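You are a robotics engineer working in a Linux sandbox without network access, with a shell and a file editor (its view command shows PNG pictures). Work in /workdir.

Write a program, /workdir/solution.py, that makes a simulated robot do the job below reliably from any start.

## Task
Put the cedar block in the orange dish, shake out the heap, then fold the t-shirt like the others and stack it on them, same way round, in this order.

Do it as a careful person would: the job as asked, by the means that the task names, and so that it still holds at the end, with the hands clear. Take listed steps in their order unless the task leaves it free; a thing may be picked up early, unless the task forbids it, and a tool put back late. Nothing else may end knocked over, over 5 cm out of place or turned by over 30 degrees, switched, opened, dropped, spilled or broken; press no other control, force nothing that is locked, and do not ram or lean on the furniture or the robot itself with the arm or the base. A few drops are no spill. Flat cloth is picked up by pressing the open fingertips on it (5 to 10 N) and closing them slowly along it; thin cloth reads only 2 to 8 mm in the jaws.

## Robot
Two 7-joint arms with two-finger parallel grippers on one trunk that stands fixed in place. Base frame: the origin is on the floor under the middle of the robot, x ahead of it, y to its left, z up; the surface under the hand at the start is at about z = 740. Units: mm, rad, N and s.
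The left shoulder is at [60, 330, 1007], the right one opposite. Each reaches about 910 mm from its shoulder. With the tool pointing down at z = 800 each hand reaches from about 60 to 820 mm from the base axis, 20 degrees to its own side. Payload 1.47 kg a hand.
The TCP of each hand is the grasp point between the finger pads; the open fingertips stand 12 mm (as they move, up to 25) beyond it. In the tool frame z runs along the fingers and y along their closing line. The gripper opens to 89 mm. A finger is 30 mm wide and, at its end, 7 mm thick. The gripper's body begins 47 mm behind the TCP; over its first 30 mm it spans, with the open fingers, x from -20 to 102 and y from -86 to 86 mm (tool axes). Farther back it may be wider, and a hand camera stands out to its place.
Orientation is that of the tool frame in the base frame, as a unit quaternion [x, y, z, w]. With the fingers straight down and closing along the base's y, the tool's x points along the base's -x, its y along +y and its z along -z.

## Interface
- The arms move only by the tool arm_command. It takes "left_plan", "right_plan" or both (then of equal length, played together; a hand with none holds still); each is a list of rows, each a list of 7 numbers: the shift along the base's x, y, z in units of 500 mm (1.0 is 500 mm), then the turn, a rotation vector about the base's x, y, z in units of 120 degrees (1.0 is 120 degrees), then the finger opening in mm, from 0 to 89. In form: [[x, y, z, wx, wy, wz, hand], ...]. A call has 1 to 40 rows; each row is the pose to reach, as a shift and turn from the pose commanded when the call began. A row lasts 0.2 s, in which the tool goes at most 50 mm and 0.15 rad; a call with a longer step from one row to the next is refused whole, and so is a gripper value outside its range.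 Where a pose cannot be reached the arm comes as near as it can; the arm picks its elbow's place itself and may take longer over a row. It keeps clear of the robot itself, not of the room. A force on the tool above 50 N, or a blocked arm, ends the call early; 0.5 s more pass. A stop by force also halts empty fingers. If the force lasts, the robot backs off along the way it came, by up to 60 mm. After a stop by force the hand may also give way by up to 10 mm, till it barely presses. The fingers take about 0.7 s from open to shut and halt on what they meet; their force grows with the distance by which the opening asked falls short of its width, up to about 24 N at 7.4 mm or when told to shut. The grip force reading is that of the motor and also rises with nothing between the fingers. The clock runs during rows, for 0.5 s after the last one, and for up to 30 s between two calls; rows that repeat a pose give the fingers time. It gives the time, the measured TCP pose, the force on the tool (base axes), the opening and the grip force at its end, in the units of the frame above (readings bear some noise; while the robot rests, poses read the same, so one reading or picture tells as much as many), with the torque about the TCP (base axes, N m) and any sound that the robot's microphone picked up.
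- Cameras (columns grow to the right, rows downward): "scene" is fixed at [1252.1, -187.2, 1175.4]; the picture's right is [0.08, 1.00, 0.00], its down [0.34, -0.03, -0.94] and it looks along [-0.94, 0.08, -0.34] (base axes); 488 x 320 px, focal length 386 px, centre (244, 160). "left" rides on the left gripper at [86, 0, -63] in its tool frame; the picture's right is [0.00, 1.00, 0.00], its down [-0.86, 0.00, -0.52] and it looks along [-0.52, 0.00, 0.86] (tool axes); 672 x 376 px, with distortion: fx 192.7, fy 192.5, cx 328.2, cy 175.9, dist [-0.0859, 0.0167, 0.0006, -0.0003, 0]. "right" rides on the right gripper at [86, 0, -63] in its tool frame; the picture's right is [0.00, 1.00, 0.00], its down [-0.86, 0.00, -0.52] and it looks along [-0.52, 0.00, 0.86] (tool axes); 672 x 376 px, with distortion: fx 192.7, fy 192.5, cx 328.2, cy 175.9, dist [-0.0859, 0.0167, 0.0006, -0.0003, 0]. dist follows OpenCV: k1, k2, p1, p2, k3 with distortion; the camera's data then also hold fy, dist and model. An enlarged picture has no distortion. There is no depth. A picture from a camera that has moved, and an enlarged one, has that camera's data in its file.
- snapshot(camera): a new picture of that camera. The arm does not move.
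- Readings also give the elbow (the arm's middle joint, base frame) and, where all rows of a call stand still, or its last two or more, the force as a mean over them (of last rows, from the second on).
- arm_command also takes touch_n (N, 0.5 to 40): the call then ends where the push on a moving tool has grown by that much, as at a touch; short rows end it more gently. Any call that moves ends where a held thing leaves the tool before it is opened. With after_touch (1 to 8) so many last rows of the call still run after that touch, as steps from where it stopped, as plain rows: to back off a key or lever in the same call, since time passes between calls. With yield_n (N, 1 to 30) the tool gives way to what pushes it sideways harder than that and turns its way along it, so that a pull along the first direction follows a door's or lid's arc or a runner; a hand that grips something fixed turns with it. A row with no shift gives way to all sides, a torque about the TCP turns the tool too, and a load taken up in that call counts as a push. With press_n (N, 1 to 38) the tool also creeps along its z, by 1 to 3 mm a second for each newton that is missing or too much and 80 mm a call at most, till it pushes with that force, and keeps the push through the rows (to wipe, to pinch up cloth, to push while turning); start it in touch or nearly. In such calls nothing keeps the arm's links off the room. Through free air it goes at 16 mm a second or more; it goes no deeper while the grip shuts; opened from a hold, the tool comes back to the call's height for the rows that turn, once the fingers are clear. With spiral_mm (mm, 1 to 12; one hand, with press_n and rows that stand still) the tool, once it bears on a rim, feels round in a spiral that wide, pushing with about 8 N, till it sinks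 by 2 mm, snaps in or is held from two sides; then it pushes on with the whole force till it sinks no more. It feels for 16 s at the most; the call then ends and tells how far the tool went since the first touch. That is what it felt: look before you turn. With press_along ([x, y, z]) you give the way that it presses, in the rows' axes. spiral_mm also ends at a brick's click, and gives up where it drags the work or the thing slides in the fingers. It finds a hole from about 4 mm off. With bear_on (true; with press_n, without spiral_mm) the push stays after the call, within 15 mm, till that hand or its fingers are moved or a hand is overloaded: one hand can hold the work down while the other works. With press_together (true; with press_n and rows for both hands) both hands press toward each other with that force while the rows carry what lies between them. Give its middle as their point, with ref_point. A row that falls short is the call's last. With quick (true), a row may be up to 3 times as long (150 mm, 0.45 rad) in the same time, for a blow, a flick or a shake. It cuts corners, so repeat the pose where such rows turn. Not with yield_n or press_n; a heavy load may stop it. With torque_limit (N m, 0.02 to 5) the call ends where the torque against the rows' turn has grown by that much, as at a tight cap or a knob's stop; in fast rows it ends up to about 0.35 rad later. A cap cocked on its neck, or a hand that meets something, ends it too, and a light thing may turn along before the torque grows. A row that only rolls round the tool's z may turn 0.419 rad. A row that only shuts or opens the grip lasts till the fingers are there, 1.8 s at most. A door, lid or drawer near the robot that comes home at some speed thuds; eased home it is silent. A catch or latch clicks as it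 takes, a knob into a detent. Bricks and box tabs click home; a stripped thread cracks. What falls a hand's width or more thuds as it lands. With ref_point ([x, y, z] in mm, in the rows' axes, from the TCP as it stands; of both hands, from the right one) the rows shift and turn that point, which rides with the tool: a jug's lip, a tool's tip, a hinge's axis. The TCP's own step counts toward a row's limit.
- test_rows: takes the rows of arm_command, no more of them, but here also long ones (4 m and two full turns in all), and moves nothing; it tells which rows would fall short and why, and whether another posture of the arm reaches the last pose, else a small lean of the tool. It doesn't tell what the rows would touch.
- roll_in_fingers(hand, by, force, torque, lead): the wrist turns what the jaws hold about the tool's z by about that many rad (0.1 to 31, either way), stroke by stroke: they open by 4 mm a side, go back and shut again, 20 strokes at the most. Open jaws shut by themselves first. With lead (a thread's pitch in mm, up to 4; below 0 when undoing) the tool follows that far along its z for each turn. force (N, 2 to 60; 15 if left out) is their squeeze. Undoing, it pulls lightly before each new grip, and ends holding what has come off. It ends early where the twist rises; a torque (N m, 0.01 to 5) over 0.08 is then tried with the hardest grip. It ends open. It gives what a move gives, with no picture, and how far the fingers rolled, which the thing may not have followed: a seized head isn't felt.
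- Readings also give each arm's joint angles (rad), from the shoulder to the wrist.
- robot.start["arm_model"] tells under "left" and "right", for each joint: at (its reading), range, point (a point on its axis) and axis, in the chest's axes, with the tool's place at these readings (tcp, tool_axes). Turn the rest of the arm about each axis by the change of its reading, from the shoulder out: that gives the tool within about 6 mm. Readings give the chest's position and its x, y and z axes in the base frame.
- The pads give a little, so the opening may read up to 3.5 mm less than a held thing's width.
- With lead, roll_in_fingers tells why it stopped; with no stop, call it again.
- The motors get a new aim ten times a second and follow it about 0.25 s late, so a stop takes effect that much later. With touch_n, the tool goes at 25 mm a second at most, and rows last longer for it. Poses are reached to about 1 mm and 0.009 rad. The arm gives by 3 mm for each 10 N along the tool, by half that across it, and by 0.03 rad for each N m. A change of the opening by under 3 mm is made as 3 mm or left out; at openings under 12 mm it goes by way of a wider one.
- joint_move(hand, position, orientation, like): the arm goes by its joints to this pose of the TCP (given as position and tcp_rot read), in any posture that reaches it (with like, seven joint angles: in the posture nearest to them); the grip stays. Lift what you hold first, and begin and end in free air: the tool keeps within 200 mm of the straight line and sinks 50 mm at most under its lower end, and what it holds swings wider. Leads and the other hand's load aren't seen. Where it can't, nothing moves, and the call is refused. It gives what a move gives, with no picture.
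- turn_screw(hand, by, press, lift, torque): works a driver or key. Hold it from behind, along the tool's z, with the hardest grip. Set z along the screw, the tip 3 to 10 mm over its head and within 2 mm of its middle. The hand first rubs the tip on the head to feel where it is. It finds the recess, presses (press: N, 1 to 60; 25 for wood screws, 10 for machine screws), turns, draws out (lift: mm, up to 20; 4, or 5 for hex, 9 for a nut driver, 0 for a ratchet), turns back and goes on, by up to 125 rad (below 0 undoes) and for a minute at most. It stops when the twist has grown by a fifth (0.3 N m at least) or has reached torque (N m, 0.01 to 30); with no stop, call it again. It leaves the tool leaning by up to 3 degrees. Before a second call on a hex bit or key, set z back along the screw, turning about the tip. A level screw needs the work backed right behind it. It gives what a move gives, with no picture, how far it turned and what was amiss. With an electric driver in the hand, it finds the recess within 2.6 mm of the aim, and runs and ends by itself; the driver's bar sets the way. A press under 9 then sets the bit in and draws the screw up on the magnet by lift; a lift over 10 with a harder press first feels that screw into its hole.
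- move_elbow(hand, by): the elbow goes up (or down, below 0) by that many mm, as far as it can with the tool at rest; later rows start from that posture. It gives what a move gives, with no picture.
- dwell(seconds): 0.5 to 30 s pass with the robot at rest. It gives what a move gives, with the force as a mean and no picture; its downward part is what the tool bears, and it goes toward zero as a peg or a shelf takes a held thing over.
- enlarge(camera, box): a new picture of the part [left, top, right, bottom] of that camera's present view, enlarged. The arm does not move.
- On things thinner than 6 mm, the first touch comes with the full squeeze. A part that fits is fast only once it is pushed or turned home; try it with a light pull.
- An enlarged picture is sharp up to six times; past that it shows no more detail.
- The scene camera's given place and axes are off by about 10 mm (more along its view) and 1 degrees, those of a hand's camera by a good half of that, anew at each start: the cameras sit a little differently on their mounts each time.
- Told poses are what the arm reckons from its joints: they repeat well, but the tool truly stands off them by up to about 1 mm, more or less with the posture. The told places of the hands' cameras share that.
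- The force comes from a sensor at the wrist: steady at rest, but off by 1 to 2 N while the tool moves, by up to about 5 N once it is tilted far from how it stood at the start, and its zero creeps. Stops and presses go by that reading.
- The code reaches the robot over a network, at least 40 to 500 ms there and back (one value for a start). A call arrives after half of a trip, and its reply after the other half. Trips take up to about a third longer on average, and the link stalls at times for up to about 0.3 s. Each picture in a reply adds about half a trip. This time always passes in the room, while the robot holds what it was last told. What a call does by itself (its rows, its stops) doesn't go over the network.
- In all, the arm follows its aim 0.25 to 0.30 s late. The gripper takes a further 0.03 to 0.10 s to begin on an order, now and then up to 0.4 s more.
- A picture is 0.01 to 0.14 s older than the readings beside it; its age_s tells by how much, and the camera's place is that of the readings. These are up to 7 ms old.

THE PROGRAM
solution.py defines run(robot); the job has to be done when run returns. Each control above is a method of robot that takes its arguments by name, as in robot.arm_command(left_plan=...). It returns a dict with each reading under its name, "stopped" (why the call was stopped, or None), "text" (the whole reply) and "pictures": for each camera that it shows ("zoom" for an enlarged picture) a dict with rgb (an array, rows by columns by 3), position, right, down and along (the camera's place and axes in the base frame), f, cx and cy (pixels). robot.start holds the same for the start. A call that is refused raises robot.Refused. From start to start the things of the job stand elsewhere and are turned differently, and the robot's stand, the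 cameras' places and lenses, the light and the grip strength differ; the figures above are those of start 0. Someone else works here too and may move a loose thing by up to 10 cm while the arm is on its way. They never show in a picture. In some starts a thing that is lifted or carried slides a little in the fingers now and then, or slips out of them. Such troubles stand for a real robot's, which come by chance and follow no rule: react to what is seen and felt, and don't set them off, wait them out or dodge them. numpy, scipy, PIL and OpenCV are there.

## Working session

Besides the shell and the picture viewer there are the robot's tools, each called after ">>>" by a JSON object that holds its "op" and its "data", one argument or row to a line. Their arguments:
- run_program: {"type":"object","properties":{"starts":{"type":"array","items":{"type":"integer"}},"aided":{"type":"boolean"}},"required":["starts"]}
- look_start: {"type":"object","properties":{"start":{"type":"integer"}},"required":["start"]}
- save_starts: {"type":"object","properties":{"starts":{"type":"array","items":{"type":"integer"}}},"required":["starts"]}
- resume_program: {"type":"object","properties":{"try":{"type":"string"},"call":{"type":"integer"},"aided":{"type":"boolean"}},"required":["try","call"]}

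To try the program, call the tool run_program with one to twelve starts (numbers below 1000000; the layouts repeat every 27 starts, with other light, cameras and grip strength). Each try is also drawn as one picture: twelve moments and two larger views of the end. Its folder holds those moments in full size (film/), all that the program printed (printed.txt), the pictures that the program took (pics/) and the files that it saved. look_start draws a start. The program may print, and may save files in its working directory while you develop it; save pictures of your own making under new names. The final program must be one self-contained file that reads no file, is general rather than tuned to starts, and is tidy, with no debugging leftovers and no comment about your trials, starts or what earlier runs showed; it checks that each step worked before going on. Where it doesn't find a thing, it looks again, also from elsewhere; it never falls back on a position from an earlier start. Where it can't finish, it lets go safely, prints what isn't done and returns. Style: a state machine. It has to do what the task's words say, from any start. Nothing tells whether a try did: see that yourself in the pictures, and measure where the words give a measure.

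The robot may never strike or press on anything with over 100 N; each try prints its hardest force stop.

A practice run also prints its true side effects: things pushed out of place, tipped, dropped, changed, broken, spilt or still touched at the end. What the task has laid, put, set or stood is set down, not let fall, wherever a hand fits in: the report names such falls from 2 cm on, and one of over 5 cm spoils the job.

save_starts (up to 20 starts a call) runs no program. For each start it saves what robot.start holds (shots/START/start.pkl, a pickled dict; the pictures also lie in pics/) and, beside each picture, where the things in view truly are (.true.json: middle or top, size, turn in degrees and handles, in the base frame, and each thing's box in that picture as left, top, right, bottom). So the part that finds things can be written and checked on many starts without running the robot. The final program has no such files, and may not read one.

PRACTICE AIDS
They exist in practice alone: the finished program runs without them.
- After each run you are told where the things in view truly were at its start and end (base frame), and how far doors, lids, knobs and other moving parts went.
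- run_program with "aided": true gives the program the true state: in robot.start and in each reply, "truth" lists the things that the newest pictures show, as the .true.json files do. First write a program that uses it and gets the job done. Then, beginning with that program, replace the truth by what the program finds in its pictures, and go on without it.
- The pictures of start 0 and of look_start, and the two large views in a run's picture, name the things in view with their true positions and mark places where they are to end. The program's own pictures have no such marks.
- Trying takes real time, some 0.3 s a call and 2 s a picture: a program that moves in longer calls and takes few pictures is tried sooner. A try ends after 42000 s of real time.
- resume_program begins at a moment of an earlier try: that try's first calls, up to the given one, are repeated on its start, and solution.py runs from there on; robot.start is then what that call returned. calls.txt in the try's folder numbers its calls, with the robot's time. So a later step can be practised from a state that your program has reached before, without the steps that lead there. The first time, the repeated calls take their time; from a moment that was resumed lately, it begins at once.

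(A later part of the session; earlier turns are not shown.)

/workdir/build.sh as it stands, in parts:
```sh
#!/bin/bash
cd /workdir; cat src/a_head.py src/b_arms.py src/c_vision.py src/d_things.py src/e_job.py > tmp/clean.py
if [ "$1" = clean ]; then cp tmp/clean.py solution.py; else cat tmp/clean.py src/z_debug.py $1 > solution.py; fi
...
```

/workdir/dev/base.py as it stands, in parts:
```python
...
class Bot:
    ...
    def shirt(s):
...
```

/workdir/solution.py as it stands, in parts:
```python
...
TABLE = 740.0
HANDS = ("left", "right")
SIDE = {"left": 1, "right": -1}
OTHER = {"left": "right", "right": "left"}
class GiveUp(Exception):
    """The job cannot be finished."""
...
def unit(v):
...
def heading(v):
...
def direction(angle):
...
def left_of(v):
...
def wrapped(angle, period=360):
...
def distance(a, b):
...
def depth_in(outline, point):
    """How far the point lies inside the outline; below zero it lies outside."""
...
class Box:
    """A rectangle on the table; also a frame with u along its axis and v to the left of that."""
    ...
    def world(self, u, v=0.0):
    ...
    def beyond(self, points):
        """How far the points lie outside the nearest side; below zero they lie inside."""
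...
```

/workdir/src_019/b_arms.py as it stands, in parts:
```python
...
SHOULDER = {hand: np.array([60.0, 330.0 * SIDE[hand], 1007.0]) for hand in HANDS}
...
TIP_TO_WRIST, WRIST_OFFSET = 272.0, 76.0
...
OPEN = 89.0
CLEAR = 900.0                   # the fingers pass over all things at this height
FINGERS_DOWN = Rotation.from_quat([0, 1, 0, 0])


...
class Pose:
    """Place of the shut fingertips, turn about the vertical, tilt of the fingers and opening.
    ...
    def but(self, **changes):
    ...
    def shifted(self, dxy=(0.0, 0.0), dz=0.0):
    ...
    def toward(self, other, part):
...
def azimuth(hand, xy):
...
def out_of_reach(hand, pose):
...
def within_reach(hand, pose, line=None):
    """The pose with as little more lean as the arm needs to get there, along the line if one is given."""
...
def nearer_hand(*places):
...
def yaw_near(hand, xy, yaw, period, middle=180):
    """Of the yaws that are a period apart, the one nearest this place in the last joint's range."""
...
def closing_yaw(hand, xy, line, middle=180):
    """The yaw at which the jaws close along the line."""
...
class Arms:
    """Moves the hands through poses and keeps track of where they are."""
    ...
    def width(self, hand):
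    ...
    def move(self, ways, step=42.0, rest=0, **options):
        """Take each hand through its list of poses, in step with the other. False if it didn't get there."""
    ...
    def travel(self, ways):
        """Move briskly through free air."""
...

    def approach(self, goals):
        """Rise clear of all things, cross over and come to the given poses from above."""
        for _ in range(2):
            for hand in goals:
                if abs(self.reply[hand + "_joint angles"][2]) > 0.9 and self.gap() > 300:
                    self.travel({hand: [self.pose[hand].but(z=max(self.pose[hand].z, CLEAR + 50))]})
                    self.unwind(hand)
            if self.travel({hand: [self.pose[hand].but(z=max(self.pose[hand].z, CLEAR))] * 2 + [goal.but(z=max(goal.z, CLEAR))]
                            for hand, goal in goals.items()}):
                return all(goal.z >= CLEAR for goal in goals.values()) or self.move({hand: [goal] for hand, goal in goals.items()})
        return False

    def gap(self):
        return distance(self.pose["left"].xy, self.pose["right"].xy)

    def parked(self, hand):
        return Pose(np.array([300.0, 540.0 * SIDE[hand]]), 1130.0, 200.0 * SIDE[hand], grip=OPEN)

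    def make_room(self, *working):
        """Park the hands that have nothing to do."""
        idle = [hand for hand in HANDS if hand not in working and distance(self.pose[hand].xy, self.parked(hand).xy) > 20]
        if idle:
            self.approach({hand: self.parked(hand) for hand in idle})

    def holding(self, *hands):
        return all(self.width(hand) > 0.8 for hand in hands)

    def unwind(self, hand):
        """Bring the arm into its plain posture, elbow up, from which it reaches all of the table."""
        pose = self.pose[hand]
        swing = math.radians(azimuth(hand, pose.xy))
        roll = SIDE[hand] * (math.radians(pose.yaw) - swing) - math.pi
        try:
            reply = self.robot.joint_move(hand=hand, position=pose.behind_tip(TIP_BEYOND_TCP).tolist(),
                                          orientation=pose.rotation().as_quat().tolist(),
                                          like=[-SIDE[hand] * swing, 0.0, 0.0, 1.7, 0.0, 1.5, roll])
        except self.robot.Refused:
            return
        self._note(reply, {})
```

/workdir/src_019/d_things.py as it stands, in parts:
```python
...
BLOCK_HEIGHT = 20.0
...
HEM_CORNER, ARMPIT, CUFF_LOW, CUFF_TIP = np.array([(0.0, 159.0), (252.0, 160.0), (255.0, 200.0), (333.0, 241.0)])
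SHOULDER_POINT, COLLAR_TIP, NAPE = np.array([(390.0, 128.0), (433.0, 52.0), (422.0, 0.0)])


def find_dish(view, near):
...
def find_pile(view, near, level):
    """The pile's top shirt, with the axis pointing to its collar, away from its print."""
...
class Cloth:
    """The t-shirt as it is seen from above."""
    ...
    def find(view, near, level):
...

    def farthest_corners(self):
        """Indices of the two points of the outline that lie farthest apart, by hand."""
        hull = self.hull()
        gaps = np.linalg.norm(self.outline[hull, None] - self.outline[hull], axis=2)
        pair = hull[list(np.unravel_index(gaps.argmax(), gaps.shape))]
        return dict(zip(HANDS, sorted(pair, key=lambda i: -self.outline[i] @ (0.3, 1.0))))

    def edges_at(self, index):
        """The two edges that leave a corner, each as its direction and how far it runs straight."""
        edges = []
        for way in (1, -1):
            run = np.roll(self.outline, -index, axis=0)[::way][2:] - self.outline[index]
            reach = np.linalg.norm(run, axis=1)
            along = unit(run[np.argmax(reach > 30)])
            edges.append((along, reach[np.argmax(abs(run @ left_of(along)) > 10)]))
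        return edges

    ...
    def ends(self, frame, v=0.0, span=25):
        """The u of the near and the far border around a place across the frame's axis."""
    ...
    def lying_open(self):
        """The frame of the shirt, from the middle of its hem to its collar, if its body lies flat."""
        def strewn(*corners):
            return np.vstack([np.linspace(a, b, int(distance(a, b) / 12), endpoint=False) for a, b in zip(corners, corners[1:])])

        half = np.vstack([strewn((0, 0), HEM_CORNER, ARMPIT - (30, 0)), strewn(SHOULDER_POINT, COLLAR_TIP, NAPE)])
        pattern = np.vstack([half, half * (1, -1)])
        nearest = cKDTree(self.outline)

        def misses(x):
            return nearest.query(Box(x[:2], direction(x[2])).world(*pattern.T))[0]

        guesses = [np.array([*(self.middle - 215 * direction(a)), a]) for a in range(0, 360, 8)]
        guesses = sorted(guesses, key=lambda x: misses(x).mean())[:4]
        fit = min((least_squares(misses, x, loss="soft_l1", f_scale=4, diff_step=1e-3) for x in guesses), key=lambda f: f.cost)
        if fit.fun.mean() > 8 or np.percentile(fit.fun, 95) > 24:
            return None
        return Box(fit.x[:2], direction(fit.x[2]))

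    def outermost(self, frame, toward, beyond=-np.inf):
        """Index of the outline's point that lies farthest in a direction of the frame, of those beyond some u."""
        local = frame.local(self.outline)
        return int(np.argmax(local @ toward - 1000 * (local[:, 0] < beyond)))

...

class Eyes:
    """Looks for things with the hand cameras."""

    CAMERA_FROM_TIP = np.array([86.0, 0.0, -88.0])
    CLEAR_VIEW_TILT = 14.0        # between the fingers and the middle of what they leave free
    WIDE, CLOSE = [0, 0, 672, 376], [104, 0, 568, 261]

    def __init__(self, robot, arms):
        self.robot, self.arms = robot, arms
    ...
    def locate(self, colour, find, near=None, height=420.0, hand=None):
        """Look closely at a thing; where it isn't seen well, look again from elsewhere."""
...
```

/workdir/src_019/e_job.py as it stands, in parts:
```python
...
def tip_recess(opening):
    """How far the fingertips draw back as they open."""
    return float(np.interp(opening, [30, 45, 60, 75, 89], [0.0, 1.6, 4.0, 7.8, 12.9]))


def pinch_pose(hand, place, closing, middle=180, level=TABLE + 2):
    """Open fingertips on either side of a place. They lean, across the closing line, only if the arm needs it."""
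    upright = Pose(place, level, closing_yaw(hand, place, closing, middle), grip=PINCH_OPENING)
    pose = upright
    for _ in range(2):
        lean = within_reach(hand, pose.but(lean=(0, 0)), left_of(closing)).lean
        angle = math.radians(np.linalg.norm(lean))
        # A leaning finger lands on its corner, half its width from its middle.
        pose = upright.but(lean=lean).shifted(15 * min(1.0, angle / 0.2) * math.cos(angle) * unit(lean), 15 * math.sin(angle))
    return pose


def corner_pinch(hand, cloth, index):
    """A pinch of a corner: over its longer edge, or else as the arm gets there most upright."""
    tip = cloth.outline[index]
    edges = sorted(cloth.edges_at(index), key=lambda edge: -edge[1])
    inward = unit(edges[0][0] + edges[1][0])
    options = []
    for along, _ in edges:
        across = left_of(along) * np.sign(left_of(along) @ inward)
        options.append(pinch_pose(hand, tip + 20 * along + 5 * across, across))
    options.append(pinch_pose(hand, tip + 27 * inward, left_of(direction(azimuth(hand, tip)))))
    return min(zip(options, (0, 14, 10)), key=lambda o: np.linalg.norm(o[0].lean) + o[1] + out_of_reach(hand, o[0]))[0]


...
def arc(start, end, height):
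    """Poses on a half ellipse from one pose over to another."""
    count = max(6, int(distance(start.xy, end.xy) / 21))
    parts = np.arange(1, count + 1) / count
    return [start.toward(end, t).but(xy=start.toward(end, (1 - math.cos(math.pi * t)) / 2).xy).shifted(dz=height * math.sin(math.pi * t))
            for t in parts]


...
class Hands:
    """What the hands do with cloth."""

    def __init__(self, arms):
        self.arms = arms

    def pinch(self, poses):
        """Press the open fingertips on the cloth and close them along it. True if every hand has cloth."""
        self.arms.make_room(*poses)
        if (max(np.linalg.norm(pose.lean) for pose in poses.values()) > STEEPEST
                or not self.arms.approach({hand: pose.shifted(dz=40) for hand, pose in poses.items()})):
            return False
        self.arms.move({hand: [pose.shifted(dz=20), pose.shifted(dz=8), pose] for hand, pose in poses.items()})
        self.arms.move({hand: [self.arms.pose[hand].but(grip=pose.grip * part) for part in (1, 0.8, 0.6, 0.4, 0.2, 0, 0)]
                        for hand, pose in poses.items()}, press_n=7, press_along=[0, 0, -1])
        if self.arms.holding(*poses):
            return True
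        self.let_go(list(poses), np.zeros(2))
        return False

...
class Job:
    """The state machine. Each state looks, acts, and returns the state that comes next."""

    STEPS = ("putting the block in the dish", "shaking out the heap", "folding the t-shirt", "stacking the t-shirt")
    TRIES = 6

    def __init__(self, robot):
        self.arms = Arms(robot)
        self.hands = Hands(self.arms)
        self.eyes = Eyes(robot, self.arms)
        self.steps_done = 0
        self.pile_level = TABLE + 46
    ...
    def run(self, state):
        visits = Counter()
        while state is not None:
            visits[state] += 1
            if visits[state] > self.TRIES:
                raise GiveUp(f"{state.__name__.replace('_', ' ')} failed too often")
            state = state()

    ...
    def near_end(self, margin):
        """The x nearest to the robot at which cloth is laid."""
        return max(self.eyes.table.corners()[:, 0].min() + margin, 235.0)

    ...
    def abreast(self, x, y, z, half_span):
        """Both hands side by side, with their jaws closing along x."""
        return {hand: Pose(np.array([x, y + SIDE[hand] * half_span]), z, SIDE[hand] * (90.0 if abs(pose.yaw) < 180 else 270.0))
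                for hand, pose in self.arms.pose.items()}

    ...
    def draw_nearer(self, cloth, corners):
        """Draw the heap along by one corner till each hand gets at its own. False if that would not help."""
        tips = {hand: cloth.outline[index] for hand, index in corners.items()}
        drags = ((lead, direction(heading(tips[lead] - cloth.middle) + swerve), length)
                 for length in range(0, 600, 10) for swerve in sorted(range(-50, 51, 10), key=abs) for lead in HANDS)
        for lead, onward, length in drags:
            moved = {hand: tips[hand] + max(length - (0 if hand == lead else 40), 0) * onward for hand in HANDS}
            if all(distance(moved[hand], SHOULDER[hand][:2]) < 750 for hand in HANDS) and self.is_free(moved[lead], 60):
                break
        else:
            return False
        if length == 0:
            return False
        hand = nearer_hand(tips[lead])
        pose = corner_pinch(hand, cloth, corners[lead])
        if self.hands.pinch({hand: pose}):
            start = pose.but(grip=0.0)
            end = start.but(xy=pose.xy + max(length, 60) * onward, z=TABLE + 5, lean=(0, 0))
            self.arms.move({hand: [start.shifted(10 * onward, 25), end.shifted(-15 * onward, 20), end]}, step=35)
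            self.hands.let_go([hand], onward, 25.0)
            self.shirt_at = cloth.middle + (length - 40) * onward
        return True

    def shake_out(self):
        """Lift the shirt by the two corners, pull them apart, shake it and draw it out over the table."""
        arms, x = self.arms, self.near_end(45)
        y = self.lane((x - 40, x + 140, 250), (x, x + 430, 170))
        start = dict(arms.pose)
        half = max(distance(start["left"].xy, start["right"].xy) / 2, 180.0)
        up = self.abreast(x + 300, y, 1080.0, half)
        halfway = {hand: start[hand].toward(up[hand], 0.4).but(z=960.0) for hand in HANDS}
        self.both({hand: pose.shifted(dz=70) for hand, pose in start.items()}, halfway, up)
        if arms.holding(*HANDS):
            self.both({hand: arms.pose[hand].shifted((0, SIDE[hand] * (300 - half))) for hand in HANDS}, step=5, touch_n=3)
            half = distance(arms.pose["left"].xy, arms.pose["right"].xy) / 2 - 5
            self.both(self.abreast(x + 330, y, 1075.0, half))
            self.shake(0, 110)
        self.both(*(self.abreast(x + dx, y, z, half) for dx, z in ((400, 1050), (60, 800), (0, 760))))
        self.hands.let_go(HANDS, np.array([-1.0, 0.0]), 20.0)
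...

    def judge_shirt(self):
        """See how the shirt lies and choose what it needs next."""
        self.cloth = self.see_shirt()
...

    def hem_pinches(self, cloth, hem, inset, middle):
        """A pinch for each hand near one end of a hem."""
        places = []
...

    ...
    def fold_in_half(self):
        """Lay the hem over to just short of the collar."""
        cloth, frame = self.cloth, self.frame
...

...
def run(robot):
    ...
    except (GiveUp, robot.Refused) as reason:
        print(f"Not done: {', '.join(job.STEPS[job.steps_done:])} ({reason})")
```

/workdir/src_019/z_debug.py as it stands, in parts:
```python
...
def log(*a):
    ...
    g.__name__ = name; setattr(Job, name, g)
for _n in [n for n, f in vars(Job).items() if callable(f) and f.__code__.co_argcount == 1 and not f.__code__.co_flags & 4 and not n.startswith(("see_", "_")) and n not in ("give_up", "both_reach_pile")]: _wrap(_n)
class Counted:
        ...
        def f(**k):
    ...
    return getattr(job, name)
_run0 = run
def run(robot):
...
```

```bash
cd /workdir; python3 - <<'EOF'
import re
p='src/b_arms.py'; s=open(p).read()
s=s.replace('''CLEAR = 900.0                   # the fingers pass over all things at this height
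''','''CLEAR = 900.0                   # the fingers pass over all things at this height
CLEAR_OF_BODY = 320.0           # from this x on a hand can rise in front of the other arm
''')
old=s[s.index('    def approach(self, goals):'):s.index('    def gap(self):')]
new='''    def approach(self, goals):
        """Rise clear of all things, cross over and come to the given poses from above."""
        for _ in range(2):
            for hand in goals:
                if abs(self.reply[hand + "_joint angles"][2]) > 0.9 and self.gap() > 300:
                    self.travel({hand: [self.lifted(hand, CLEAR + 50)]})
                    self.unwind(hand)
            if self.travel({hand: [self.lifted(hand)] * 2 + [goal.but(z=max(goal.z, CLEAR))] for hand, goal in goals.items()}):
                return all(goal.z >= CLEAR for goal in goals.values()) or self.move({hand: [goal] for hand, goal in goals.items()})
        return False

    def lifted(self, hand, height=CLEAR):
        pose = self.pose[hand]
        return pose.but(xy=np.array([max(pose.xy[0], CLEAR_OF_BODY), pose.xy[1]]), z=max(pose.z, height))

'''
s=s.replace(old,new)
s=s.replace("np.array([300.0, 540.0 * SIDE[hand]])","np.array([CLEAR_OF_BODY, 540.0 * SIDE[hand]])")
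old=s[s.index('    def make_room(self'):s.index('    def unwind(self')]
new='''    def make_room(self, *working):
        """Park the hands that have nothing to do; where one blocks the other, park both."""
        idle = [hand for hand in HANDS if hand not in working and distance(self.pose[hand].xy, self.parked(hand).xy) > 20]
        if idle and not self.approach({hand: self.parked(hand) for hand in idle}) and not self.holders():
            self.approach({hand: self.parked(hand) for hand in HANDS})

    def holders(self):
        """The hands that have something between their jaws."""
        return [hand for hand in HANDS if self.pose[hand].grip == 0 and self.width(hand) > 0.8]

    def holding(self, *hands):
        return set(hands) <= set(self.holders())

'''
s=s.replace(old,new)
open(p,'w').write(s)

p='src/d_things.py'; s=open(p).read()
s=s.replace('''SHOULDER_POINT, COLLAR_TIP, NAPE = np.array([(390.0, 128.0), (433.0, 52.0), (422.0, 0.0)])
''','''SHOULDER_POINT, COLLAR_TIP, NAPE = np.array([(390.0, 128.0), (433.0, 52.0), (422.0, 0.0)])
FOLDED_LENGTH, FOLDED_WIDTH = 224.0, 186.0
''')
old=s[s.index('    def farthest_corners(self):'):s.index('    def edges_at(self')]
new='''    def farthest_corners(self, including=None):
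        """Indices of the two points of the outline that lie farthest apart, by hand; one of them may be given."""
        hull = self.hull()
        firsts = hull if including is None else [including]
        pair = max(((i, j) for i in firsts for j in hull), key=lambda pair: distance(*self.outline[list(pair)]))
        return dict(zip(HANDS, sorted(pair, key=lambda i: -self.outline[i] @ (0.3, 1.0))))

'''
s=s.replace(old,new)
old=s[s.index('    def outermost(self'):s.index('class Eyes')]
new='''    def outermost(self, frame, toward):
        """Index of the outline's point that lies farthest in a direction of the frame."""
        return int(np.argmax(frame.local(self.outline) @ toward))

    def collar(self, frame):
        """The place midway between the two tips of the collar."""
        return self.outline[[self.outermost(frame, (1, slant)) for slant in (0.3, -0.3)]].mean(axis=0)

    def cuff(self, frame, side):
        """As much of a cuff as shows, and where that belongs on the flat shirt.

        Both are frames that run up the cuff from its lower corner. None if the sleeve is hidden.
        """
        local = frame.local(self.outline) * (1, side)
        sleeve = (local[:, 0] > ARMPIT[0] - 14) & (local[:, 1] > ARMPIT[1] + 8)
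        if sleeve.sum() < 15:
            return None
        low, high = (self.outline[sleeve][np.argmax(local[sleeve] @ toward)] for toward in ((-1, 1), (0.7, 1)))
        flat_low, flat_high = (frame.world(u, side * v) for u, v in (CUFF_LOW, CUFF_TIP))
        shown = float(np.clip(distance(low, high), 30, distance(flat_low, flat_high)))
        along = unit(high - low) if distance(low, high) > 20 else frame.axis
        return Box(low, along, shown), Box(flat_low, unit(flat_high - flat_low), shown)

    def packet(self, axis):
        """The folded shirt as a box whose axis, which is roughly known, points from its fold to its collar."""
        box = Box(self.middle, axis)
        for _ in range(4):
            skew = (np.mean(self.sides(box, 45)) - np.mean(self.sides(box, -55))) / 100
            slant = (self.ends(box, -50)[0] - self.ends(box, 50)[0]) / 100
            box = Box(self.middle, unit(box.axis + (skew + slant) / 2 * left_of(box.axis)))
        left, right = self.sides(box, -10, 70)
        fold, collar = self.ends(box, 0, 60)[0], box.local(self.outline)[:, 0].max()
        return Box(box.world((fold + collar) / 2, (left + right) / 2), box.axis, collar - fold, left - right)

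    def is_neat(self, packet):
        """Whether the folded shirt has the size of the others, with nothing sticking out."""
        return (max(abs(packet.length - FOLDED_LENGTH), abs(packet.width - FOLDED_WIDTH)) < 28
                and packet.beyond(self.outline).max() < 22)


'''
s=s.replace(old,new)
open(p,'w').write(s)
EOF
git -C /workdir status >/dev/null 2>&1; rm src/e_job.py
cat > src/e_hands.py <<'EOF'
# ---------------------------------------------------------------- handling cloth

PINCH_OPENING = 40.0
EDGE_INSET = 9.0                               # the outer finger lands beside the cloth
GRIP_DEPTH = EDGE_INSET + PINCH_OPENING / 2    # this much of an edge ends up between the jaws
SCOOP_DEPTH = 22.0
HANDS_APART = 128.0                            # side by side, with the cameras outward
STEEPEST = 45.0                                # most lean with which a hand stays clear of the things on the table
NEAREST_WRIST = 230.0                          # least x at which the wrists keep clear of the shoulders
DOWN = [0, 0, -1]
TOWARD_ROBOT = np.array([-1.0, 0.0])


def tip_recess(opening):
    """How far the fingertips draw back as they open."""
    return float(np.interp(opening, [30, 45, 60, 75, 89], [0.0, 1.6, 4.0, 7.8, 12.9]))


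def pinch_pose(hand, place, closing, middle=180, level=TABLE + 2):
    """Open fingertips on either side of a place. They lean, across the closing line, only if the arm needs it."""
    upright = Pose(place, level, closing_yaw(hand, place, closing, middle), grip=PINCH_OPENING)
    pose = upright
    for _ in range(2):
        lean = within_reach(hand, pose.but(lean=(0, 0)), left_of(closing)).lean
        angle = math.radians(np.linalg.norm(lean))
        # A leaning finger lands on its corner, half its width from its middle.
        pose = upright.but(lean=lean).shifted(15 * min(1.0, angle / 0.2) * math.cos(angle) * unit(lean), 15 * math.sin(angle))
    return pose


def corner_pinch(hand, cloth, index, level=TABLE + 2):
    """A pinch of a corner: over its longer edge, or else as the arm gets there most upright."""
    tip = cloth.outline[index]
    edges = sorted(cloth.edges_at(index), key=lambda edge: -edge[1])
    inward = unit(edges[0][0] + edges[1][0])
    options = []
    for along, _ in edges:
        across = left_of(along) * np.sign(left_of(along) @ inward)
        options.append(pinch_pose(hand, tip + 20 * along + 5 * across, across, level=level))
    options.append(pinch_pose(hand, tip + 27 * inward, left_of(direction(azimuth(hand, tip))), level=level))
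    return min(zip(options, (0, 14, 10)), key=lambda o: np.linalg.norm(o[0].lean) + o[1] + out_of_reach(hand, o[0]))[0]


def hem_pinches(cloth, hem, inset, middle):
    """A pinch for each hand near one end of a hem."""
    places = []
    for side in (1, -1):
        v = max(hem.width / 2 - inset, HANDS_APART / 2)
        while depth_in(cloth.outline, hem.world(EDGE_INSET + 12, side * v)) < 10 and v > HANDS_APART / 2 + 3:
            v -= 3
        places.append(hem.world(cloth.ends(hem, side * v, 10)[0] + EDGE_INSET, side * v))
    places.sort(key=lambda place: -place[1])
    return {hand: pinch_pose(hand, place, hem.axis, middle, TABLE + 3) for hand, place in zip(HANDS, places)}


def arc(start, end, height, count):
    """Poses on a half ellipse from one pose over to another."""
    return [start.toward(end, t).but(xy=start.toward(end, (1 - math.cos(math.pi * t)) / 2).xy).shifted(dz=height * math.sin(math.pi * t))
            for t in np.arange(1, count + 1) / count]


class Hands:
    """What the hands do with cloth."""

    def __init__(self, arms):
        self.arms = arms

    def pinch(self, poses):
        """Press the open fingertips on the cloth and close them along it. True if every hand has cloth."""
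        self.arms.make_room(*poses)
        if (max(np.linalg.norm(pose.lean) for pose in poses.values()) > STEEPEST
                or not self.arms.approach({hand: pose.shifted(dz=40) for hand, pose in poses.items()})):
            return False
        self.arms.move({hand: [pose.shifted(dz=20), pose.shifted(dz=8), pose] for hand, pose in poses.items()})
        self.arms.move({hand: [self.arms.pose[hand].but(grip=pose.grip * part) for part in (1, 0.8, 0.6, 0.4, 0.2, 0, 0)]
                        for hand, pose in poses.items()}, press_n=7, press_along=DOWN)
        if self.arms.holding(*poses):
            return True
        self.let_go(poses, np.zeros(2))
        return False

    def let_go(self, hands, onward, length=40.0, rise=6.0, opening=22.0):
        """Open a little and brush the end of the cloth flat on the way out."""
        def way(pose):
            return [pose, pose.shifted(0.5 * length * onward, 0.4 * (rise - 6)), pose.shifted(length * onward, rise),
                    pose.shifted((length + 8) * onward, rise + 40)]

        self.arms.move({hand: way(self.arms.pose[hand].but(grip=opening)) for hand in hands}, step=22)
        if self.arms.gap() < 240:
            apart = unit(self.arms.pose["left"].xy - self.arms.pose["right"].xy)
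            self.arms.travel({hand: [self.arms.pose[hand].shifted(70 * SIDE[hand] * apart, 70)] for hand in HANDS})

    def shake(self, dx, dz):
        rest = {hand: self.arms.pose[hand] for hand in self.arms.holders()}
        self.arms.move({hand: [pose.shifted((dx, 0), dz), pose] * 2 + [pose] for hand, pose in rest.items()}, step=135, quick=True)

    def rub(self, strokes):
        """Press the fingertips lightly on the cloth and draw it along. Each stroke is a pose, a shift and a turn."""
        arms = self.arms
        arms.make_room(*strokes)
        if not arms.approach({hand: pose.shifted(dz=40) for hand, (pose, _, _) in strokes.items()}):
            return
        arms.move({hand: [pose.shifted(dz=12), pose.shifted(dz=-tip_recess(pose.grip))] for hand, (pose, _, _) in strokes.items()})
        for part in (0.5, 1) if any(abs(turn) > 90 for _, _, turn in strokes.values()) else (1,):
            arms.move({hand: [arms.pose[hand].but(xy=pose.xy + part * shift, yaw=pose.yaw + part * turn)]
                       for hand, (pose, shift, turn) in strokes.items()}, step=14, rest=int(part), press_n=3, press_along=DOWN)
        arms.move({hand: [arms.pose[hand].shifted(dz=55)] for hand in strokes})

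    def turn_in(self, edge, inward, goal, onward, height):
        """Pinch an edge and lay it over, so that it points onward from the goal. False if it wasn't held."""
        hand = nearer_hand(edge, goal)
        pose = pinch_pose(hand, edge + EDGE_INSET * inward, inward)
        if not self.pinch({hand: pose}):
            return False
        start = self.arms.pose[hand].but(z=pose.z)
        end = Pose(goal, TABLE + height, start.yaw + wrapped(heading(onward) - heading(inward), 180), -25 * onward)
        length = distance(start.xy, goal)
        self.arms.move({hand: arc(start, within_reach(hand, end), 0.35 * length, max(6, int(length / 21)))})
        held = self.arms.holding(hand)
        self.let_go([hand], onward, 32.0, 24.0)
        return held

    def scoop(self, edges, inward):
        """Slide the lower fingers under a folded edge and close on all its layers. True if every hand has it."""
        def pose(hand, depth, opening, lift):
            sine, cosine = direction(lean)[::-1]
            return Pose(edges[hand] + (depth + opening / 2 * cosine) * inward, TABLE + (opening / 2 + 7) * sine + lift,
                        closing_yaw(hand, edges[hand], inward, 270), lean * inward, opening)

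        arms = self.arms
        for lean in range(35, 23, -1):
            gape = 21 / math.sin(math.radians(lean))
            if not any(out_of_reach(hand, pose(hand, -16, gape, 0)) for hand in edges):
                break
        if not arms.approach({hand: pose(hand, -16, gape, 8) for hand in edges}):
            return False
        arms.move({hand: [pose(hand, -16, gape, -8)] for hand in edges}, step=4, touch_n=2)
        lift = min(arms.pose[hand].z - pose(hand, 0, gape, 0).z for hand in edges)
        arms.move({hand: [pose(hand, SCOOP_DEPTH, gape, lift)]
                   + [pose(hand, SCOOP_DEPTH, part * gape, lift + 1) for part in (0.78, 0.55, 0.33)]
                   + [pose(hand, SCOOP_DEPTH, 6, lift + 1).but(grip=0.0)] for hand in edges}, step=10, rest=1)
        if arms.holding(*edges):
            return True
        self.let_go(edges, -inward)
        return False

    def turn_onto(self, packet, grips, goal, level):
        """Let the folded shirt hang from its fold and lay it, collar first, on its other face.

        The grips are the places of the fingertips in the packet's frame. False if it was lost on the way.
        """
        arms, hang = self.arms, packet.length - SCOOP_DEPTH
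        top, turn = level + hang + 30, wrapped(heading(goal.axis) - heading(packet.axis) + 180)
        last_x = min(goal.world(u, -v)[0] for u, v in grips.values())
        last_lean = math.degrees(math.asin(np.clip((last_x - NEAREST_WRIST) / TIP_TO_WRIST, 0, 0.5)))
        lifts, lays = {}, {}
        for hand, (u, v) in grips.items():
            yaw, below = arms.pose[hand].yaw, u + hang - packet.length / 2
            lifts[hand] = [Pose(packet.world(u + along, wider * v), z, yaw, lean * packet.axis) for along, wider, z, lean in (
                (15, 1.0, TABLE + 80, 25), (0.4 * hang, 1.03, TABLE + 0.82 * hang, 10), (0.7 * hang, 1.06, top - below, 0))]
            lifts[hand].append(Pose(goal.world(u + hang + 8, -1.06 * v), top - below, yaw + turn))
            lays[hand] = [Pose(goal.world(u - 3 + back * (hang + 3), -1.04 * v), level + 13 + up * (hang - 6 - below), yaw + turn,
                               (1 - up) * last_lean * goal.axis) for back, up in ((1, 1), (0.8, 0.76), (0.4, 0.38), (0.13, 0.1), (0, 0))]
        arms.move(lifts, rest=2)
        self.note()
        if arms.holding(*HANDS) and not arms.move(lays, step=25):
            arms.move({hand: [way[-1].but(lean=(0, 0))] for hand, way in lays.items()}, step=25)
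        if max(pose.z for pose in arms.pose.values()) > level + 70:
            return False
        self.note()
        self.let_go(HANDS, -goal.axis, 30.0, 20.0, 32.0)
        return True

    def note(self):
        pass

    def push(self, place, facing, shift):
        """Slide something flat over the table, with the sides of the open fingers against it at this place."""
        arms, hand = self.arms, nearer_hand(place, place + shift)
        beside = Pose(place - 22 * facing, TABLE - tip_recess(OPEN), yaw_near(hand, place + shift / 2, heading(facing), 360), grip=OPEN)
        arms.make_room(hand)
        if not arms.approach({hand: beside.shifted(dz=22)}):
            return
        arms.move({hand: [beside.shifted(dz=-8)]}, step=5, touch_n=2)
        if arms.pose[hand].z < beside.z + 5:
            start = beside.but(xy=place, z=arms.pose[hand].z + 3.5)
            arms.move({hand: [start.but(xy=beside.xy), start, start.shifted(shift)]}, step=16, rest=1)
        arms.move({hand: [arms.pose[hand].shifted(-15 * facing, dz) for dz in (3, CLEAR - TABLE)]})


EOF
cat > src/f_job.py <<'EOF'
# ---------------------------------------------------------------- the job

FOLD_AT = 91.0                  # half width at which the sides are turned in
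HEM_SHORT_OF_COLLAR = 12.0
TRAY_REACH = 128.0              # from the middle of the pile to a finger that touches the tray's side
BESIDE_PILE = 265.0             # from the middle of the pile to that of the folded shirt next to it
EASY_REACH = 770.0              # from a shoulder, over the table


class Job:
    """The state machine. Each state looks, acts, and returns the state that comes next."""

    STEPS = ("putting the block in the dish", "shaking out the heap", "folding the t-shirt",
             "stacking the t-shirt", "putting the tray back")
    TRIES = 12

    def __init__(self, robot):
        self.arms = Arms(robot)
        self.hands = Hands(self.arms)
        self.eyes = Eyes(robot, self.arms)
        self.steps_done = self.repeats = self.misses = 0
        self.pile_level = TABLE + 46
        self.pile = self.pile_home = self.dish = self.block = self.support = None
        self.cloth = self.frame = self.shirt_at = None
        self.shirt_level = TABLE
        self.hung_from_corners = False

    def run(self, state):
        entries = Counter()
        while state is not None:
            entries[state] += self.repeats == 0
            if max(entries[state], self.repeats) > self.TRIES:
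                raise GiveUp(f"{state.__name__.replace('_', ' ')} failed too often")
            following = state()
            self.repeats = self.repeats + 1 if following == state else 0
            state = following

    def leave_off(self):
        """Set down what the hands hold and take them away."""
        arms = self.arms
        holders = [hand for hand in HANDS if arms.width(hand) > arms.pose[hand].grip + 0.8]
        if holders:
            arms.move({hand: [arms.pose[hand].but(z=TABLE + 5)] for hand in holders}, step=5, touch_n=3)
            arms.move({hand: [arms.pose[hand].but(grip=OPEN)] for hand in holders})
        arms.make_room()

    # What several states need.

    def after_miss(self, state):
        """Try again from this state; every third time, loosen the shirt and begin it anew."""
        self.misses += 1
        return state if self.misses % 3 else self.loosen

    def see_pile(self):
        self.pile = self.eyes.locate("pile", lambda view, near: find_pile(view, near, self.pile_level), self.pile and self.pile.middle)

    def see_shirt(self, thickness=3.0, height=560.0, hand=None):
        level = self.shirt_level + thickness
        self.cloth = self.eyes.locate("shirt", lambda view, near: Cloth.find(view, near, level), self.shirt_at, height, hand)
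        self.shirt_at = self.cloth.middle
        return self.cloth

    def near_end(self, margin, least=255.0):
        """The x nearest to the robot at which cloth is laid."""
        return max(self.eyes.table.corners()[:, 0].min() + margin, least)

    def is_free(self, place, margin):
        return (place[0] > self.near_end(margin) and self.eyes.table.beyond(place) < -margin
                and min(self.pile.beyond(place) - 25, self.dish.beyond(place)) > margin)

    def lane(self, *parts, wish=0.0, past_pile=True):
        """The y nearest the wish at which parts (x from, x to, half width) lie free on the table."""
        ys = np.arange(-600.0, 600.0, 5)
        sides = self.eyes.table.corners()[:, 1]
        room = np.minimum(ys - sides.min(), sides.max() - ys) - max(part[2] for part in parts) + 15
        for corners in [self.dish.corners()] + [self.pile.corners(25)] * past_pile:
            low, high = corners.min(axis=0), corners.max(axis=0)
            for start, end, half in parts:
                if start < high[0] and end > low[0]:
                    room = np.minimum(room, np.maximum(low[1] - ys, ys - high[1]) - half)
        return ys[np.argmin(abs(ys - wish) + 20 * np.maximum(30 - room, 0))]

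    def abreast(self, x, y, z, half_span):
        """Both hands side by side, with their jaws closing along x."""
        return {hand: Pose(np.array([x, y + SIDE[hand] * half_span]), z, SIDE[hand] * (90.0 if abs(pose.yaw) < 180 else 270.0))
                for hand, pose in self.arms.pose.items()}

    def both(self, *stations, **options):
        """Take the shirt through these stations, provided that both hands have it."""
        if self.arms.holding(*HANDS):
            self.arms.move({hand: [station[hand] for station in stations] for hand in HANDS}, **options)

    def is_laid(self):
        return max(pose.z for pose in self.arms.pose.values()) < TABLE + 70

    def slide_tray(self, dy):
        facing, shift = np.sign(dy) * left_of(self.pile.axis), np.array([0.0, dy])
        self.hands.push(self.pile.middle - TRAY_REACH * facing, facing, shift)
        self.pile = replace(self.pile, middle=self.pile.middle + shift)

    # States: the block.

    def survey(self):
        for hand in HANDS:
            self.arms.unwind(hand)
        self.eyes.survey()
        self.see_pile()
        return self.find_block

    def find_block(self):
        def on_its_support(view, near):
            block = find_block(view, near, self.pile_level)
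            if block and self.pile.beyond(block.middle) < 10:
                return block, self.pile_level
            block = find_block(view, near, TABLE + 3)
            return block and (block, TABLE + 3)

        self.dish = self.eyes.locate("dish", find_dish, self.dish and self.dish.middle, 380.0)
        self.block, self.support = self.eyes.locate("block", on_its_support, self.block and self.block.middle, 380.0)
        if self.dish.beyond(self.block.corners()).max() < 0:
            self.steps_done = 1
            self.see_pile()
            return self.take_heap
        return self.move_block

    def move_block(self):
        arms, block, dish = self.arms, self.block, self.dish
        hand = nearer_hand(block.middle, dish.middle)
        grip = Pose(block.middle, self.support + BLOCK_HEIGHT + 12, closing_yaw(hand, block.middle, left_of(block.axis)), grip=block.width + 24)
        arms.make_room(hand)
        arms.approach({hand: grip})
        arms.move({hand: [grip.but(z=self.support - 15)]}, step=5, touch_n=2)
        touched = arms.pose[hand].z + tip_recess(grip.grip)
        if touched > self.support + 0.6 * BLOCK_HEIGHT:
            return self.find_block
        held = grip.but(z=touched + 4, grip=max(block.width - 16, 0))
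        arms.move({hand: [held.but(grip=grip.grip), held]}, rest=2)
        if arms.width(hand) < held.grip + 3:
            arms.move({hand: [held.but(grip=grip.grip)]})
            return self.find_block
        if self.support > TABLE + BLOCK_HEIGHT:
            self.pile_level = touched
        yaw = held.yaw + wrapped(heading(dish.axis) - heading(block.axis), 180)
        over = held.but(xy=dish.middle, z=self.pile_level + 20, yaw=yaw_near(hand, dish.middle, yaw, 180, 180))
        if arms.move({hand: [held.but(z=over.z), over, over.but(z=TABLE + 26)]}):
            arms.move({hand: [over.but(z=TABLE)]}, step=4, touch_n=3)
            self.block = replace(block, middle=dish.middle)
        free = arms.pose[hand].but(grip=min(arms.width(hand) + 11, OPEN))
        arms.move({hand: [free, free, free.shifted(dz=40)]})
        return self.find_block

    # States: from the heap to a flat shirt.

    def take_heap(self):
        """Pinch the two corners that lie farthest apart; after a shake, one of them is that which hung lowest."""
        cloth = self.see_shirt(2.0, 480.0)
        corners = cloth.farthest_corners(int(cloth.outline[:, 0].argmax()) if self.hung_from_corners else None)
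        poses = {hand: corner_pinch(hand, cloth, corners[hand]) for hand in HANDS}
        if max(np.linalg.norm(pose.lean) for pose in poses.values()) > 27 and self.repeats < 3 and self.draw_nearer(corners):
            return self.take_heap
        return self.shake_out if self.hands.pinch(poses) else self.after_miss(self.take_heap)

    def draw_nearer(self, corners):
        """Draw the heap along by one corner till each hand gets at its own. False if that would not help."""
        cloth = self.cloth
        tips = {hand: cloth.outline[index] for hand, index in corners.items()}
        drags = ((lead, direction(heading(tips[lead] - cloth.middle) + swerve), length)
                 for length in range(0, 600, 10) for swerve in sorted(range(-50, 51, 10), key=abs) for lead in HANDS)
        for lead, onward, length in drags:
            moved = {hand: tips[hand] + max(length - (0 if hand == lead else 40), 0) * onward for hand in HANDS}
            if all(distance(moved[hand], SHOULDER[hand][:2]) < 750 for hand in HANDS) and self.is_free(moved[lead], 60):
                break
        else:
            return False
        if length == 0:
            return False
        hand = nearer_hand(tips[lead])
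        pose = corner_pinch(hand, cloth, corners[lead])
        if self.hands.pinch({hand: pose}):
            start = pose.but(grip=0.0)
            end = start.but(xy=pose.xy + max(length, 60) * onward, z=TABLE + 5, lean=(0, 0))
            self.arms.move({hand: [start.shifted(10 * onward, 25), end.shifted(-15 * onward, 20), end]}, step=35)
            self.hands.let_go([hand], onward, 25.0)
            self.shirt_at = cloth.middle + (length - 40) * onward
        return True

    def shake_out(self):
        """Lift the shirt by the two corners, pull them apart, shake it and draw it out over the table."""
        arms, x = self.arms, self.near_end(45)
        y = self.lane((x - 40, x + 140, 250), (x, x + 430, 170))
        start = dict(arms.pose)
        half = max(arms.gap() / 2, 180.0)
        up = self.abreast(x + 300, y, 1080.0, half)
        halfway = {hand: start[hand].toward(up[hand], 0.4).but(z=960.0) for hand in HANDS}
        self.both({hand: pose.shifted(dz=70) for hand, pose in start.items()}, halfway, up)
        self.both({hand: arms.pose[hand].shifted((0, SIDE[hand] * (300 - half))) for hand in HANDS}, step=5, touch_n=3)
        half = arms.gap() / 2 - 5
        self.both(self.abreast(x + 330, y, 1075.0, half))
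        self.hands.shake(0, 110)
        self.both(*(self.abreast(x + dx, y, z, half) for dx, z in ((400, 1050), (60, 800), (0, 760))))
        if not self.is_laid():
            return self.lay_trailing
        self.hands.let_go(HANDS, TOWARD_ROBOT, 20.0)
        self.shirt_at, self.hung_from_corners = np.array([x + 140, y]), True
        return self.judge_shirt

    def judge_shirt(self):
        """See how the shirt lies and choose what it needs next."""
        cloth = self.see_shirt()
        self.frame, face_down = cloth.lying_open(), cloth.daisy is None
        if self.frame and face_down and self.frame.axis[0] > 0.95:
            self.steps_done = 2
            return self.spread_sleeves
        self.frame = cloth.hem() or self.frame
        if self.frame is None:
            return self.take_heap
        # Hung by its hem and laid toward the robot, it lands on its front only if it lies one way round.
        return self.lay_flat if face_down == (self.frame.axis[0] > 0) else self.swap_sides

    def lay_flat(self):
        """Hang the shirt by its hem, shake it and lay it on its front, with the collar away from the robot."""
        arms, hem = self.arms, self.frame
        if not self.hands.pinch(hem_pinches(self.cloth, hem, 18, 150)):
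            return self.after_miss(self.judge_shirt)
        x = self.near_end(30)
        y = self.lane((x + 230, x + 400, 245), (x, x + 500, 175))
        start, half = dict(arms.pose), arms.gap() / 2 - 2
        up = self.abreast(x + 360, y, 1215.0, half)
        halfway = {hand: start[hand].toward(up[hand], 0.5).shifted(50 * hem.axis) for hand in HANDS}
        self.both({hand: pose.shifted(dz=55) for hand, pose in start.items()}, halfway, up)
        self.hands.shake(-60, 0)
        stations = ((515, 1195), (400, 1095), (285, 995), (172, 893), (75, 800), (GRIP_DEPTH + 12, 760), (GRIP_DEPTH, 746))
        self.both(*(self.abreast(x + dx, y, z, half) for dx, z in stations))
        if not self.is_laid():
            return self.lay_trailing
        self.hands.let_go(HANDS, TOWARD_ROBOT)
        self.shirt_at, self.hung_from_corners = np.array([x + 220, y]), False
        return self.judge_shirt

    def swap_sides(self):
        """Pinch the right end of the hem with the left hand, so that the shirt will lie the other way round."""
        corner = self.cloth.outermost(self.frame, (-1, -np.sign(self.frame.axis[0])))
        return self.lay_trailing if self.hands.pinch({"left": corner_pinch("left", self.cloth, corner)}) else self.after_miss(self.judge_shirt)

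    def loosen(self):
        """Pinch the corner that is easiest to get at, to begin anew with a shirt that went wrong."""
        self.steps_done = 1
        cloth = self.see_shirt(5.0, 480.0)
        corners = cloth.farthest_corners()
        hands = sorted(HANDS, key=lambda hand: distance(cloth.outline[corners[hand]], SHOULDER[hand][:2]))
        hand = hands[self.repeats % 2]
        pose = corner_pinch(hand, cloth, corners[hand], self.shirt_level + 3)
        return self.lay_trailing if self.hands.pinch({hand: pose}) else self.loosen

    def lay_trailing(self):
        """Lift the shirt with the one hand that holds it, shake it and lay it out toward that hand's side."""
        arms = self.arms
        self.shirt_level, self.hung_from_corners = TABLE, False
        for hand in arms.holders()[:1]:
            arms.move({OTHER[hand]: [arms.pose[OTHER[hand]].but(grip=OPEN)]})
            arms.make_room(hand)
            x, onward = self.near_end(170, 420.0), np.array([0.0, SIDE[hand]])
            self.shirt_at = np.array([x, self.lane((x - 130, x + 130, 260))])
            end = self.shirt_at + 260 * onward
            top = Pose(end - min(500, end @ onward + 200) * onward, 1240.0, closing_yaw(hand, self.shirt_at, onward))
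            arms.move({hand: [arms.lifted(hand, 1050.0), top]})
            self.hands.shake(0, -100)
            arms.move({hand: [top.but(xy=end - 40 * onward, z=TABLE + 60), top.but(xy=end, z=TABLE + 12)]})
            self.hands.let_go([hand], onward, 20.0)
        return self.judge_shirt

    # States: folding.

    def spread_sleeves(self):
        """Draw the cuffs out till the sleeves lie flat."""
        strokes = {}
        for hand in HANDS:
            cuffs = self.cloth.cuff(self.frame, SIDE[hand])
            if cuffs is None:
                return self.after_miss(self.lay_flat)
            start, end = (cuff.world(cuff.length - 14, -SIDE[hand] * inset) for cuff, inset in zip(cuffs, (9, 11)))
            strokes[hand] = Pose(start, TABLE + 4, closing_yaw(hand, start, left_of(self.frame.axis))), end - start, 0.0
        if self.repeats == 3 or max(np.linalg.norm(shift) for _, shift, _ in strokes.values()) < 14:
            return self.fold_sides
        self.hands.rub(strokes)
        self.frame = self.see_shirt().lying_open()
        return self.spread_sleeves if self.frame else self.judge_shirt

    def next_flap(self):
        """The edge that has to be turned in next, as frames that point into the cloth: where it lies, and where it belongs when flat."""
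        cloth, frame = self.cloth, self.frame
        for side in (-1, 1):
            inward = -side * left_of(frame.axis)
            near_hem = frame.world(50, cloth.sides(frame, 50)[side < 0])
            widest = cloth.outline[cloth.outermost(frame, (0, side))]
            cuffs = cloth.cuff(frame, side)
            if side * frame.local(near_hem)[1] > FOLD_AT + 30:
                return [Box(near_hem, inward)] * 2
            if cuffs:
                return [Box(cuff.world(min(cuff.length - 20, 53)), -side * left_of(cuff.axis)) for cuff in cuffs]
            if side * frame.local(widest)[1] > FOLD_AT + 22:
                return [Box(widest, inward)] * 2
        return None

    def fold_sides(self):
        """Turn each side in, first near the hem and then by the cuff."""
        hem = self.frame.middle
        frame = self.frame = Box(hem, unit(self.cloth.collar(self.frame) - hem))
        flap = self.next_flap()
        if flap is None or self.repeats == 8:
            return self.fold_in_half
        edge, flat = flap
        (u, v), across = frame.local(flat.world(GRIP_DEPTH)), left_of(frame.axis)
        goal = frame.world(u, 2 * FOLD_AT * np.sign(v) - v)
        onward = 2 * (flat.axis @ across) * across - flat.axis
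        held = self.hands.turn_in(edge.middle, edge.axis, goal, onward, 12.0 if u < ARMPIT[0] / 2 else 22.0)
        self.see_shirt(5.0, hand=nearer_hand(edge.middle, goal))
        return self.fold_sides if held else self.after_miss(self.fold_sides)

    def fold_in_half(self):
        """Lay the hem over to just short of the collar."""
        arms, cloth, frame = self.arms, self.cloth, self.frame
        left, right = cloth.sides(frame, 35)
        hem = Box(frame.world(0, (left + right) / 2), frame.axis, 0.0, left - right)
        poses = hem_pinches(cloth, hem, 22, 270)
        if not self.hands.pinch(poses):
            self.see_shirt(6.0)
            return self.after_miss(self.fold_in_half)
        goal = frame.world(frame.local(cloth.collar(frame))[0] - HEM_SHORT_OF_COLLAR - GRIP_DEPTH, np.mean(cloth.sides(frame, 350)))
        half, ways = distance(poses["left"].xy, poses["right"].xy) / 2, {}
        for hand, pose in poses.items():
            start = pose.but(grip=0.0)
            end = start.but(xy=goal + SIDE[hand] * half * left_of(frame.axis), z=TABLE + 26, lean=(0, 0))
            ways[hand] = arc(start, within_reach(hand, end), 125.0, 17)
        if not arms.move(ways) and not self.is_laid():
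            return self.lay_trailing
        self.hands.let_go(HANDS, frame.axis)
        self.shirt_at = frame.world(320)
        return self.line_up

    # States: stacking.

    def line_up(self):
        """Bring the folded shirt, with its collar toward the robot, and the pile to where both hands reach them."""
        self.see_pile()
        cloth = self.see_shirt(12.0, 450.0)
        packet = self.frame = cloth.packet(self.frame.axis)
        if cloth.daisy is not None or not cloth.is_neat(packet):
            return self.loosen
        self.steps_done = 3
        x, pile_y = self.near_end(120, 350.0), self.pile.middle[1]
        y = self.lane((x - 120, x + 120, 125), (x + 120, x + 170, 65), wish=np.clip(pile_y + BESIDE_PILE, 0, 60), past_pile=False)
        far_x, far_y = self.pile.world(FOLDED_LENGTH / 2, HANDS_APART / 2) - SHOULDER["left"][:2]
        slide = min(max(-far_y - math.sqrt(max(EASY_REACH ** 2 - far_x ** 2, 0)), 0), y - BESIDE_PILE - pile_y)
        shift, turn = (x, y) - packet.middle, wrapped(180 - heading(packet.axis))
        in_place = np.linalg.norm(shift) < 35 and abs(turn) < 14
        if slide < -30 or slide > 30 and in_place:
            self.pile_home = self.pile_home or self.pile
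            self.slide_tray(slide)
        elif not in_place:
            hand = nearer_hand(packet.middle, (x, y))
            yaw = closing_yaw(hand, packet.middle, packet.axis, 180 - SIDE[hand] * turn / 2)
            self.hands.rub({hand: (Pose(packet.middle, TABLE + 11, yaw, grip=OPEN), shift, turn)})
            self.frame, self.shirt_at = replace(packet, axis=TOWARD_ROBOT), np.array([x, y])
        else:
            return self.stack
        return self.line_up

    def stack(self):
        """Take the folded shirt by both ends of its fold and lay it face up on the pile."""
        packet, offsets = self.frame, {hand: -SIDE[hand] * HANDS_APART / 2 for hand in HANDS}
        edges = {hand: np.array([self.cloth.ends(packet, v, 15)[0], v]) for hand, v in offsets.items()}
        if not self.hands.scoop({hand: packet.world(*edge) for hand, edge in edges.items()}, packet.axis):
            return self.after_miss(self.line_up)
        goal = replace(self.pile, middle=self.pile.world(-5))
        if not self.hands.turn_onto(packet, {hand: edge + (SCOOP_DEPTH, 0) for hand, edge in edges.items()}, goal, self.pile_level):
            return self.lay_trailing
        self.shirt_at, self.shirt_level = self.pile.middle, self.pile_level
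        return self.tidy

    def tidy(self):
        """Draw the shirt along by the edge that falls shortest, till it lies squarely on the pile."""
        cloth = self.see_shirt(10.0, 420.0)
        packet, goal = cloth.packet(self.pile.axis), replace(self.pile, middle=self.pile.world(-2))
        pulls = []
        for outward in np.array([(-1, 0), (1, 0), (0, 1), (0, -1)]):
            for aside in (0, 40, -40):
                place = outward * (packet.length / 2 - 32, packet.width / 2 - 26) + aside * left_of(outward)
                pulls.append(((place - goal.local(packet.world(*place))) @ outward - abs(aside) / 15, place, outward))
        short, place, outward = max(pulls, key=lambda pull: pull[0])
        if short > 7 and self.repeats < 4:
            start = packet.world(*place)
            hand = nearer_hand(start)
            pose = Pose(start, self.pile_level + 12, closing_yaw(hand, start, packet.world(*left_of(outward)) - packet.middle), grip=70.0)
            self.hands.rub({hand: (pose, goal.world(*place) - start, wrapped(heading(goal.axis) - heading(packet.axis)))})
            return self.tidy
        if short > 20 or cloth.daisy is None or not cloth.is_neat(packet):
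            return self.loosen
        self.steps_done = 4
        return self.return_tray

    def return_tray(self):
        """Slide the tray back to where it stood."""
        if self.pile_home is None or abs(self.pile_home.middle[1] - self.pile.middle[1]) < 20:
            return None
        offset = self.shirt_at - self.pile.middle
        self.slide_tray(self.pile_home.middle[1] - self.pile.middle[1])
        self.shirt_at = self.pile.middle + offset
        self.pile = replace(self.pile, middle=self.see_shirt(10.0, 420.0).middle - offset)
        return self.return_tray


def run(robot):
    job = Job(robot)
    try:
        job.run(job.survey)
    except (GiveUp, robot.Refused) as reason:
        print(f"Not done: {', '.join(job.STEPS[job.steps_done:])} ({reason})")
    job.leave_off()
EOF
sed -i 's#src/e_job.py#src/e_hands.py src/f_job.py#' build.sh dev/lib.py
python3 - <<'EOF'
p='/workdir/src/d_things.py'; s=open(p).read()
s=s.replace("        return Box(fit.x[:2], direction(fit.x[2]))\n","        return Box(fit.x[:2], direction(fit.x[2]), 0.0, 2 * HEM_CORNER[1])\n")
open(p,'w').write(s)
p='/workdir/src/z_debug.py'; s=open(p).read()
s=s.replace('''not in ("give_up", "both_reach_pile")''','''not in ("is_laid", "next_flap", "leave_off")''')
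s=s.replace('''_run0 = run''','''def _packet(self, axis, f=Cloth.packet):
    b = f(self, axis); log("  packet", b.middle.round(), round(heading(b.axis), 1), round(b.length), round(b.width), "out", round(b.beyond(self.outline).max())); return b
Cloth.packet = _packet
_run0 = run''')
open(p,'w').write(s)
EOF
./build.sh clean; python3 -m pyflakes solution.py 2>&1 | head
```

```text
python3.13: No module named pyflakes
```

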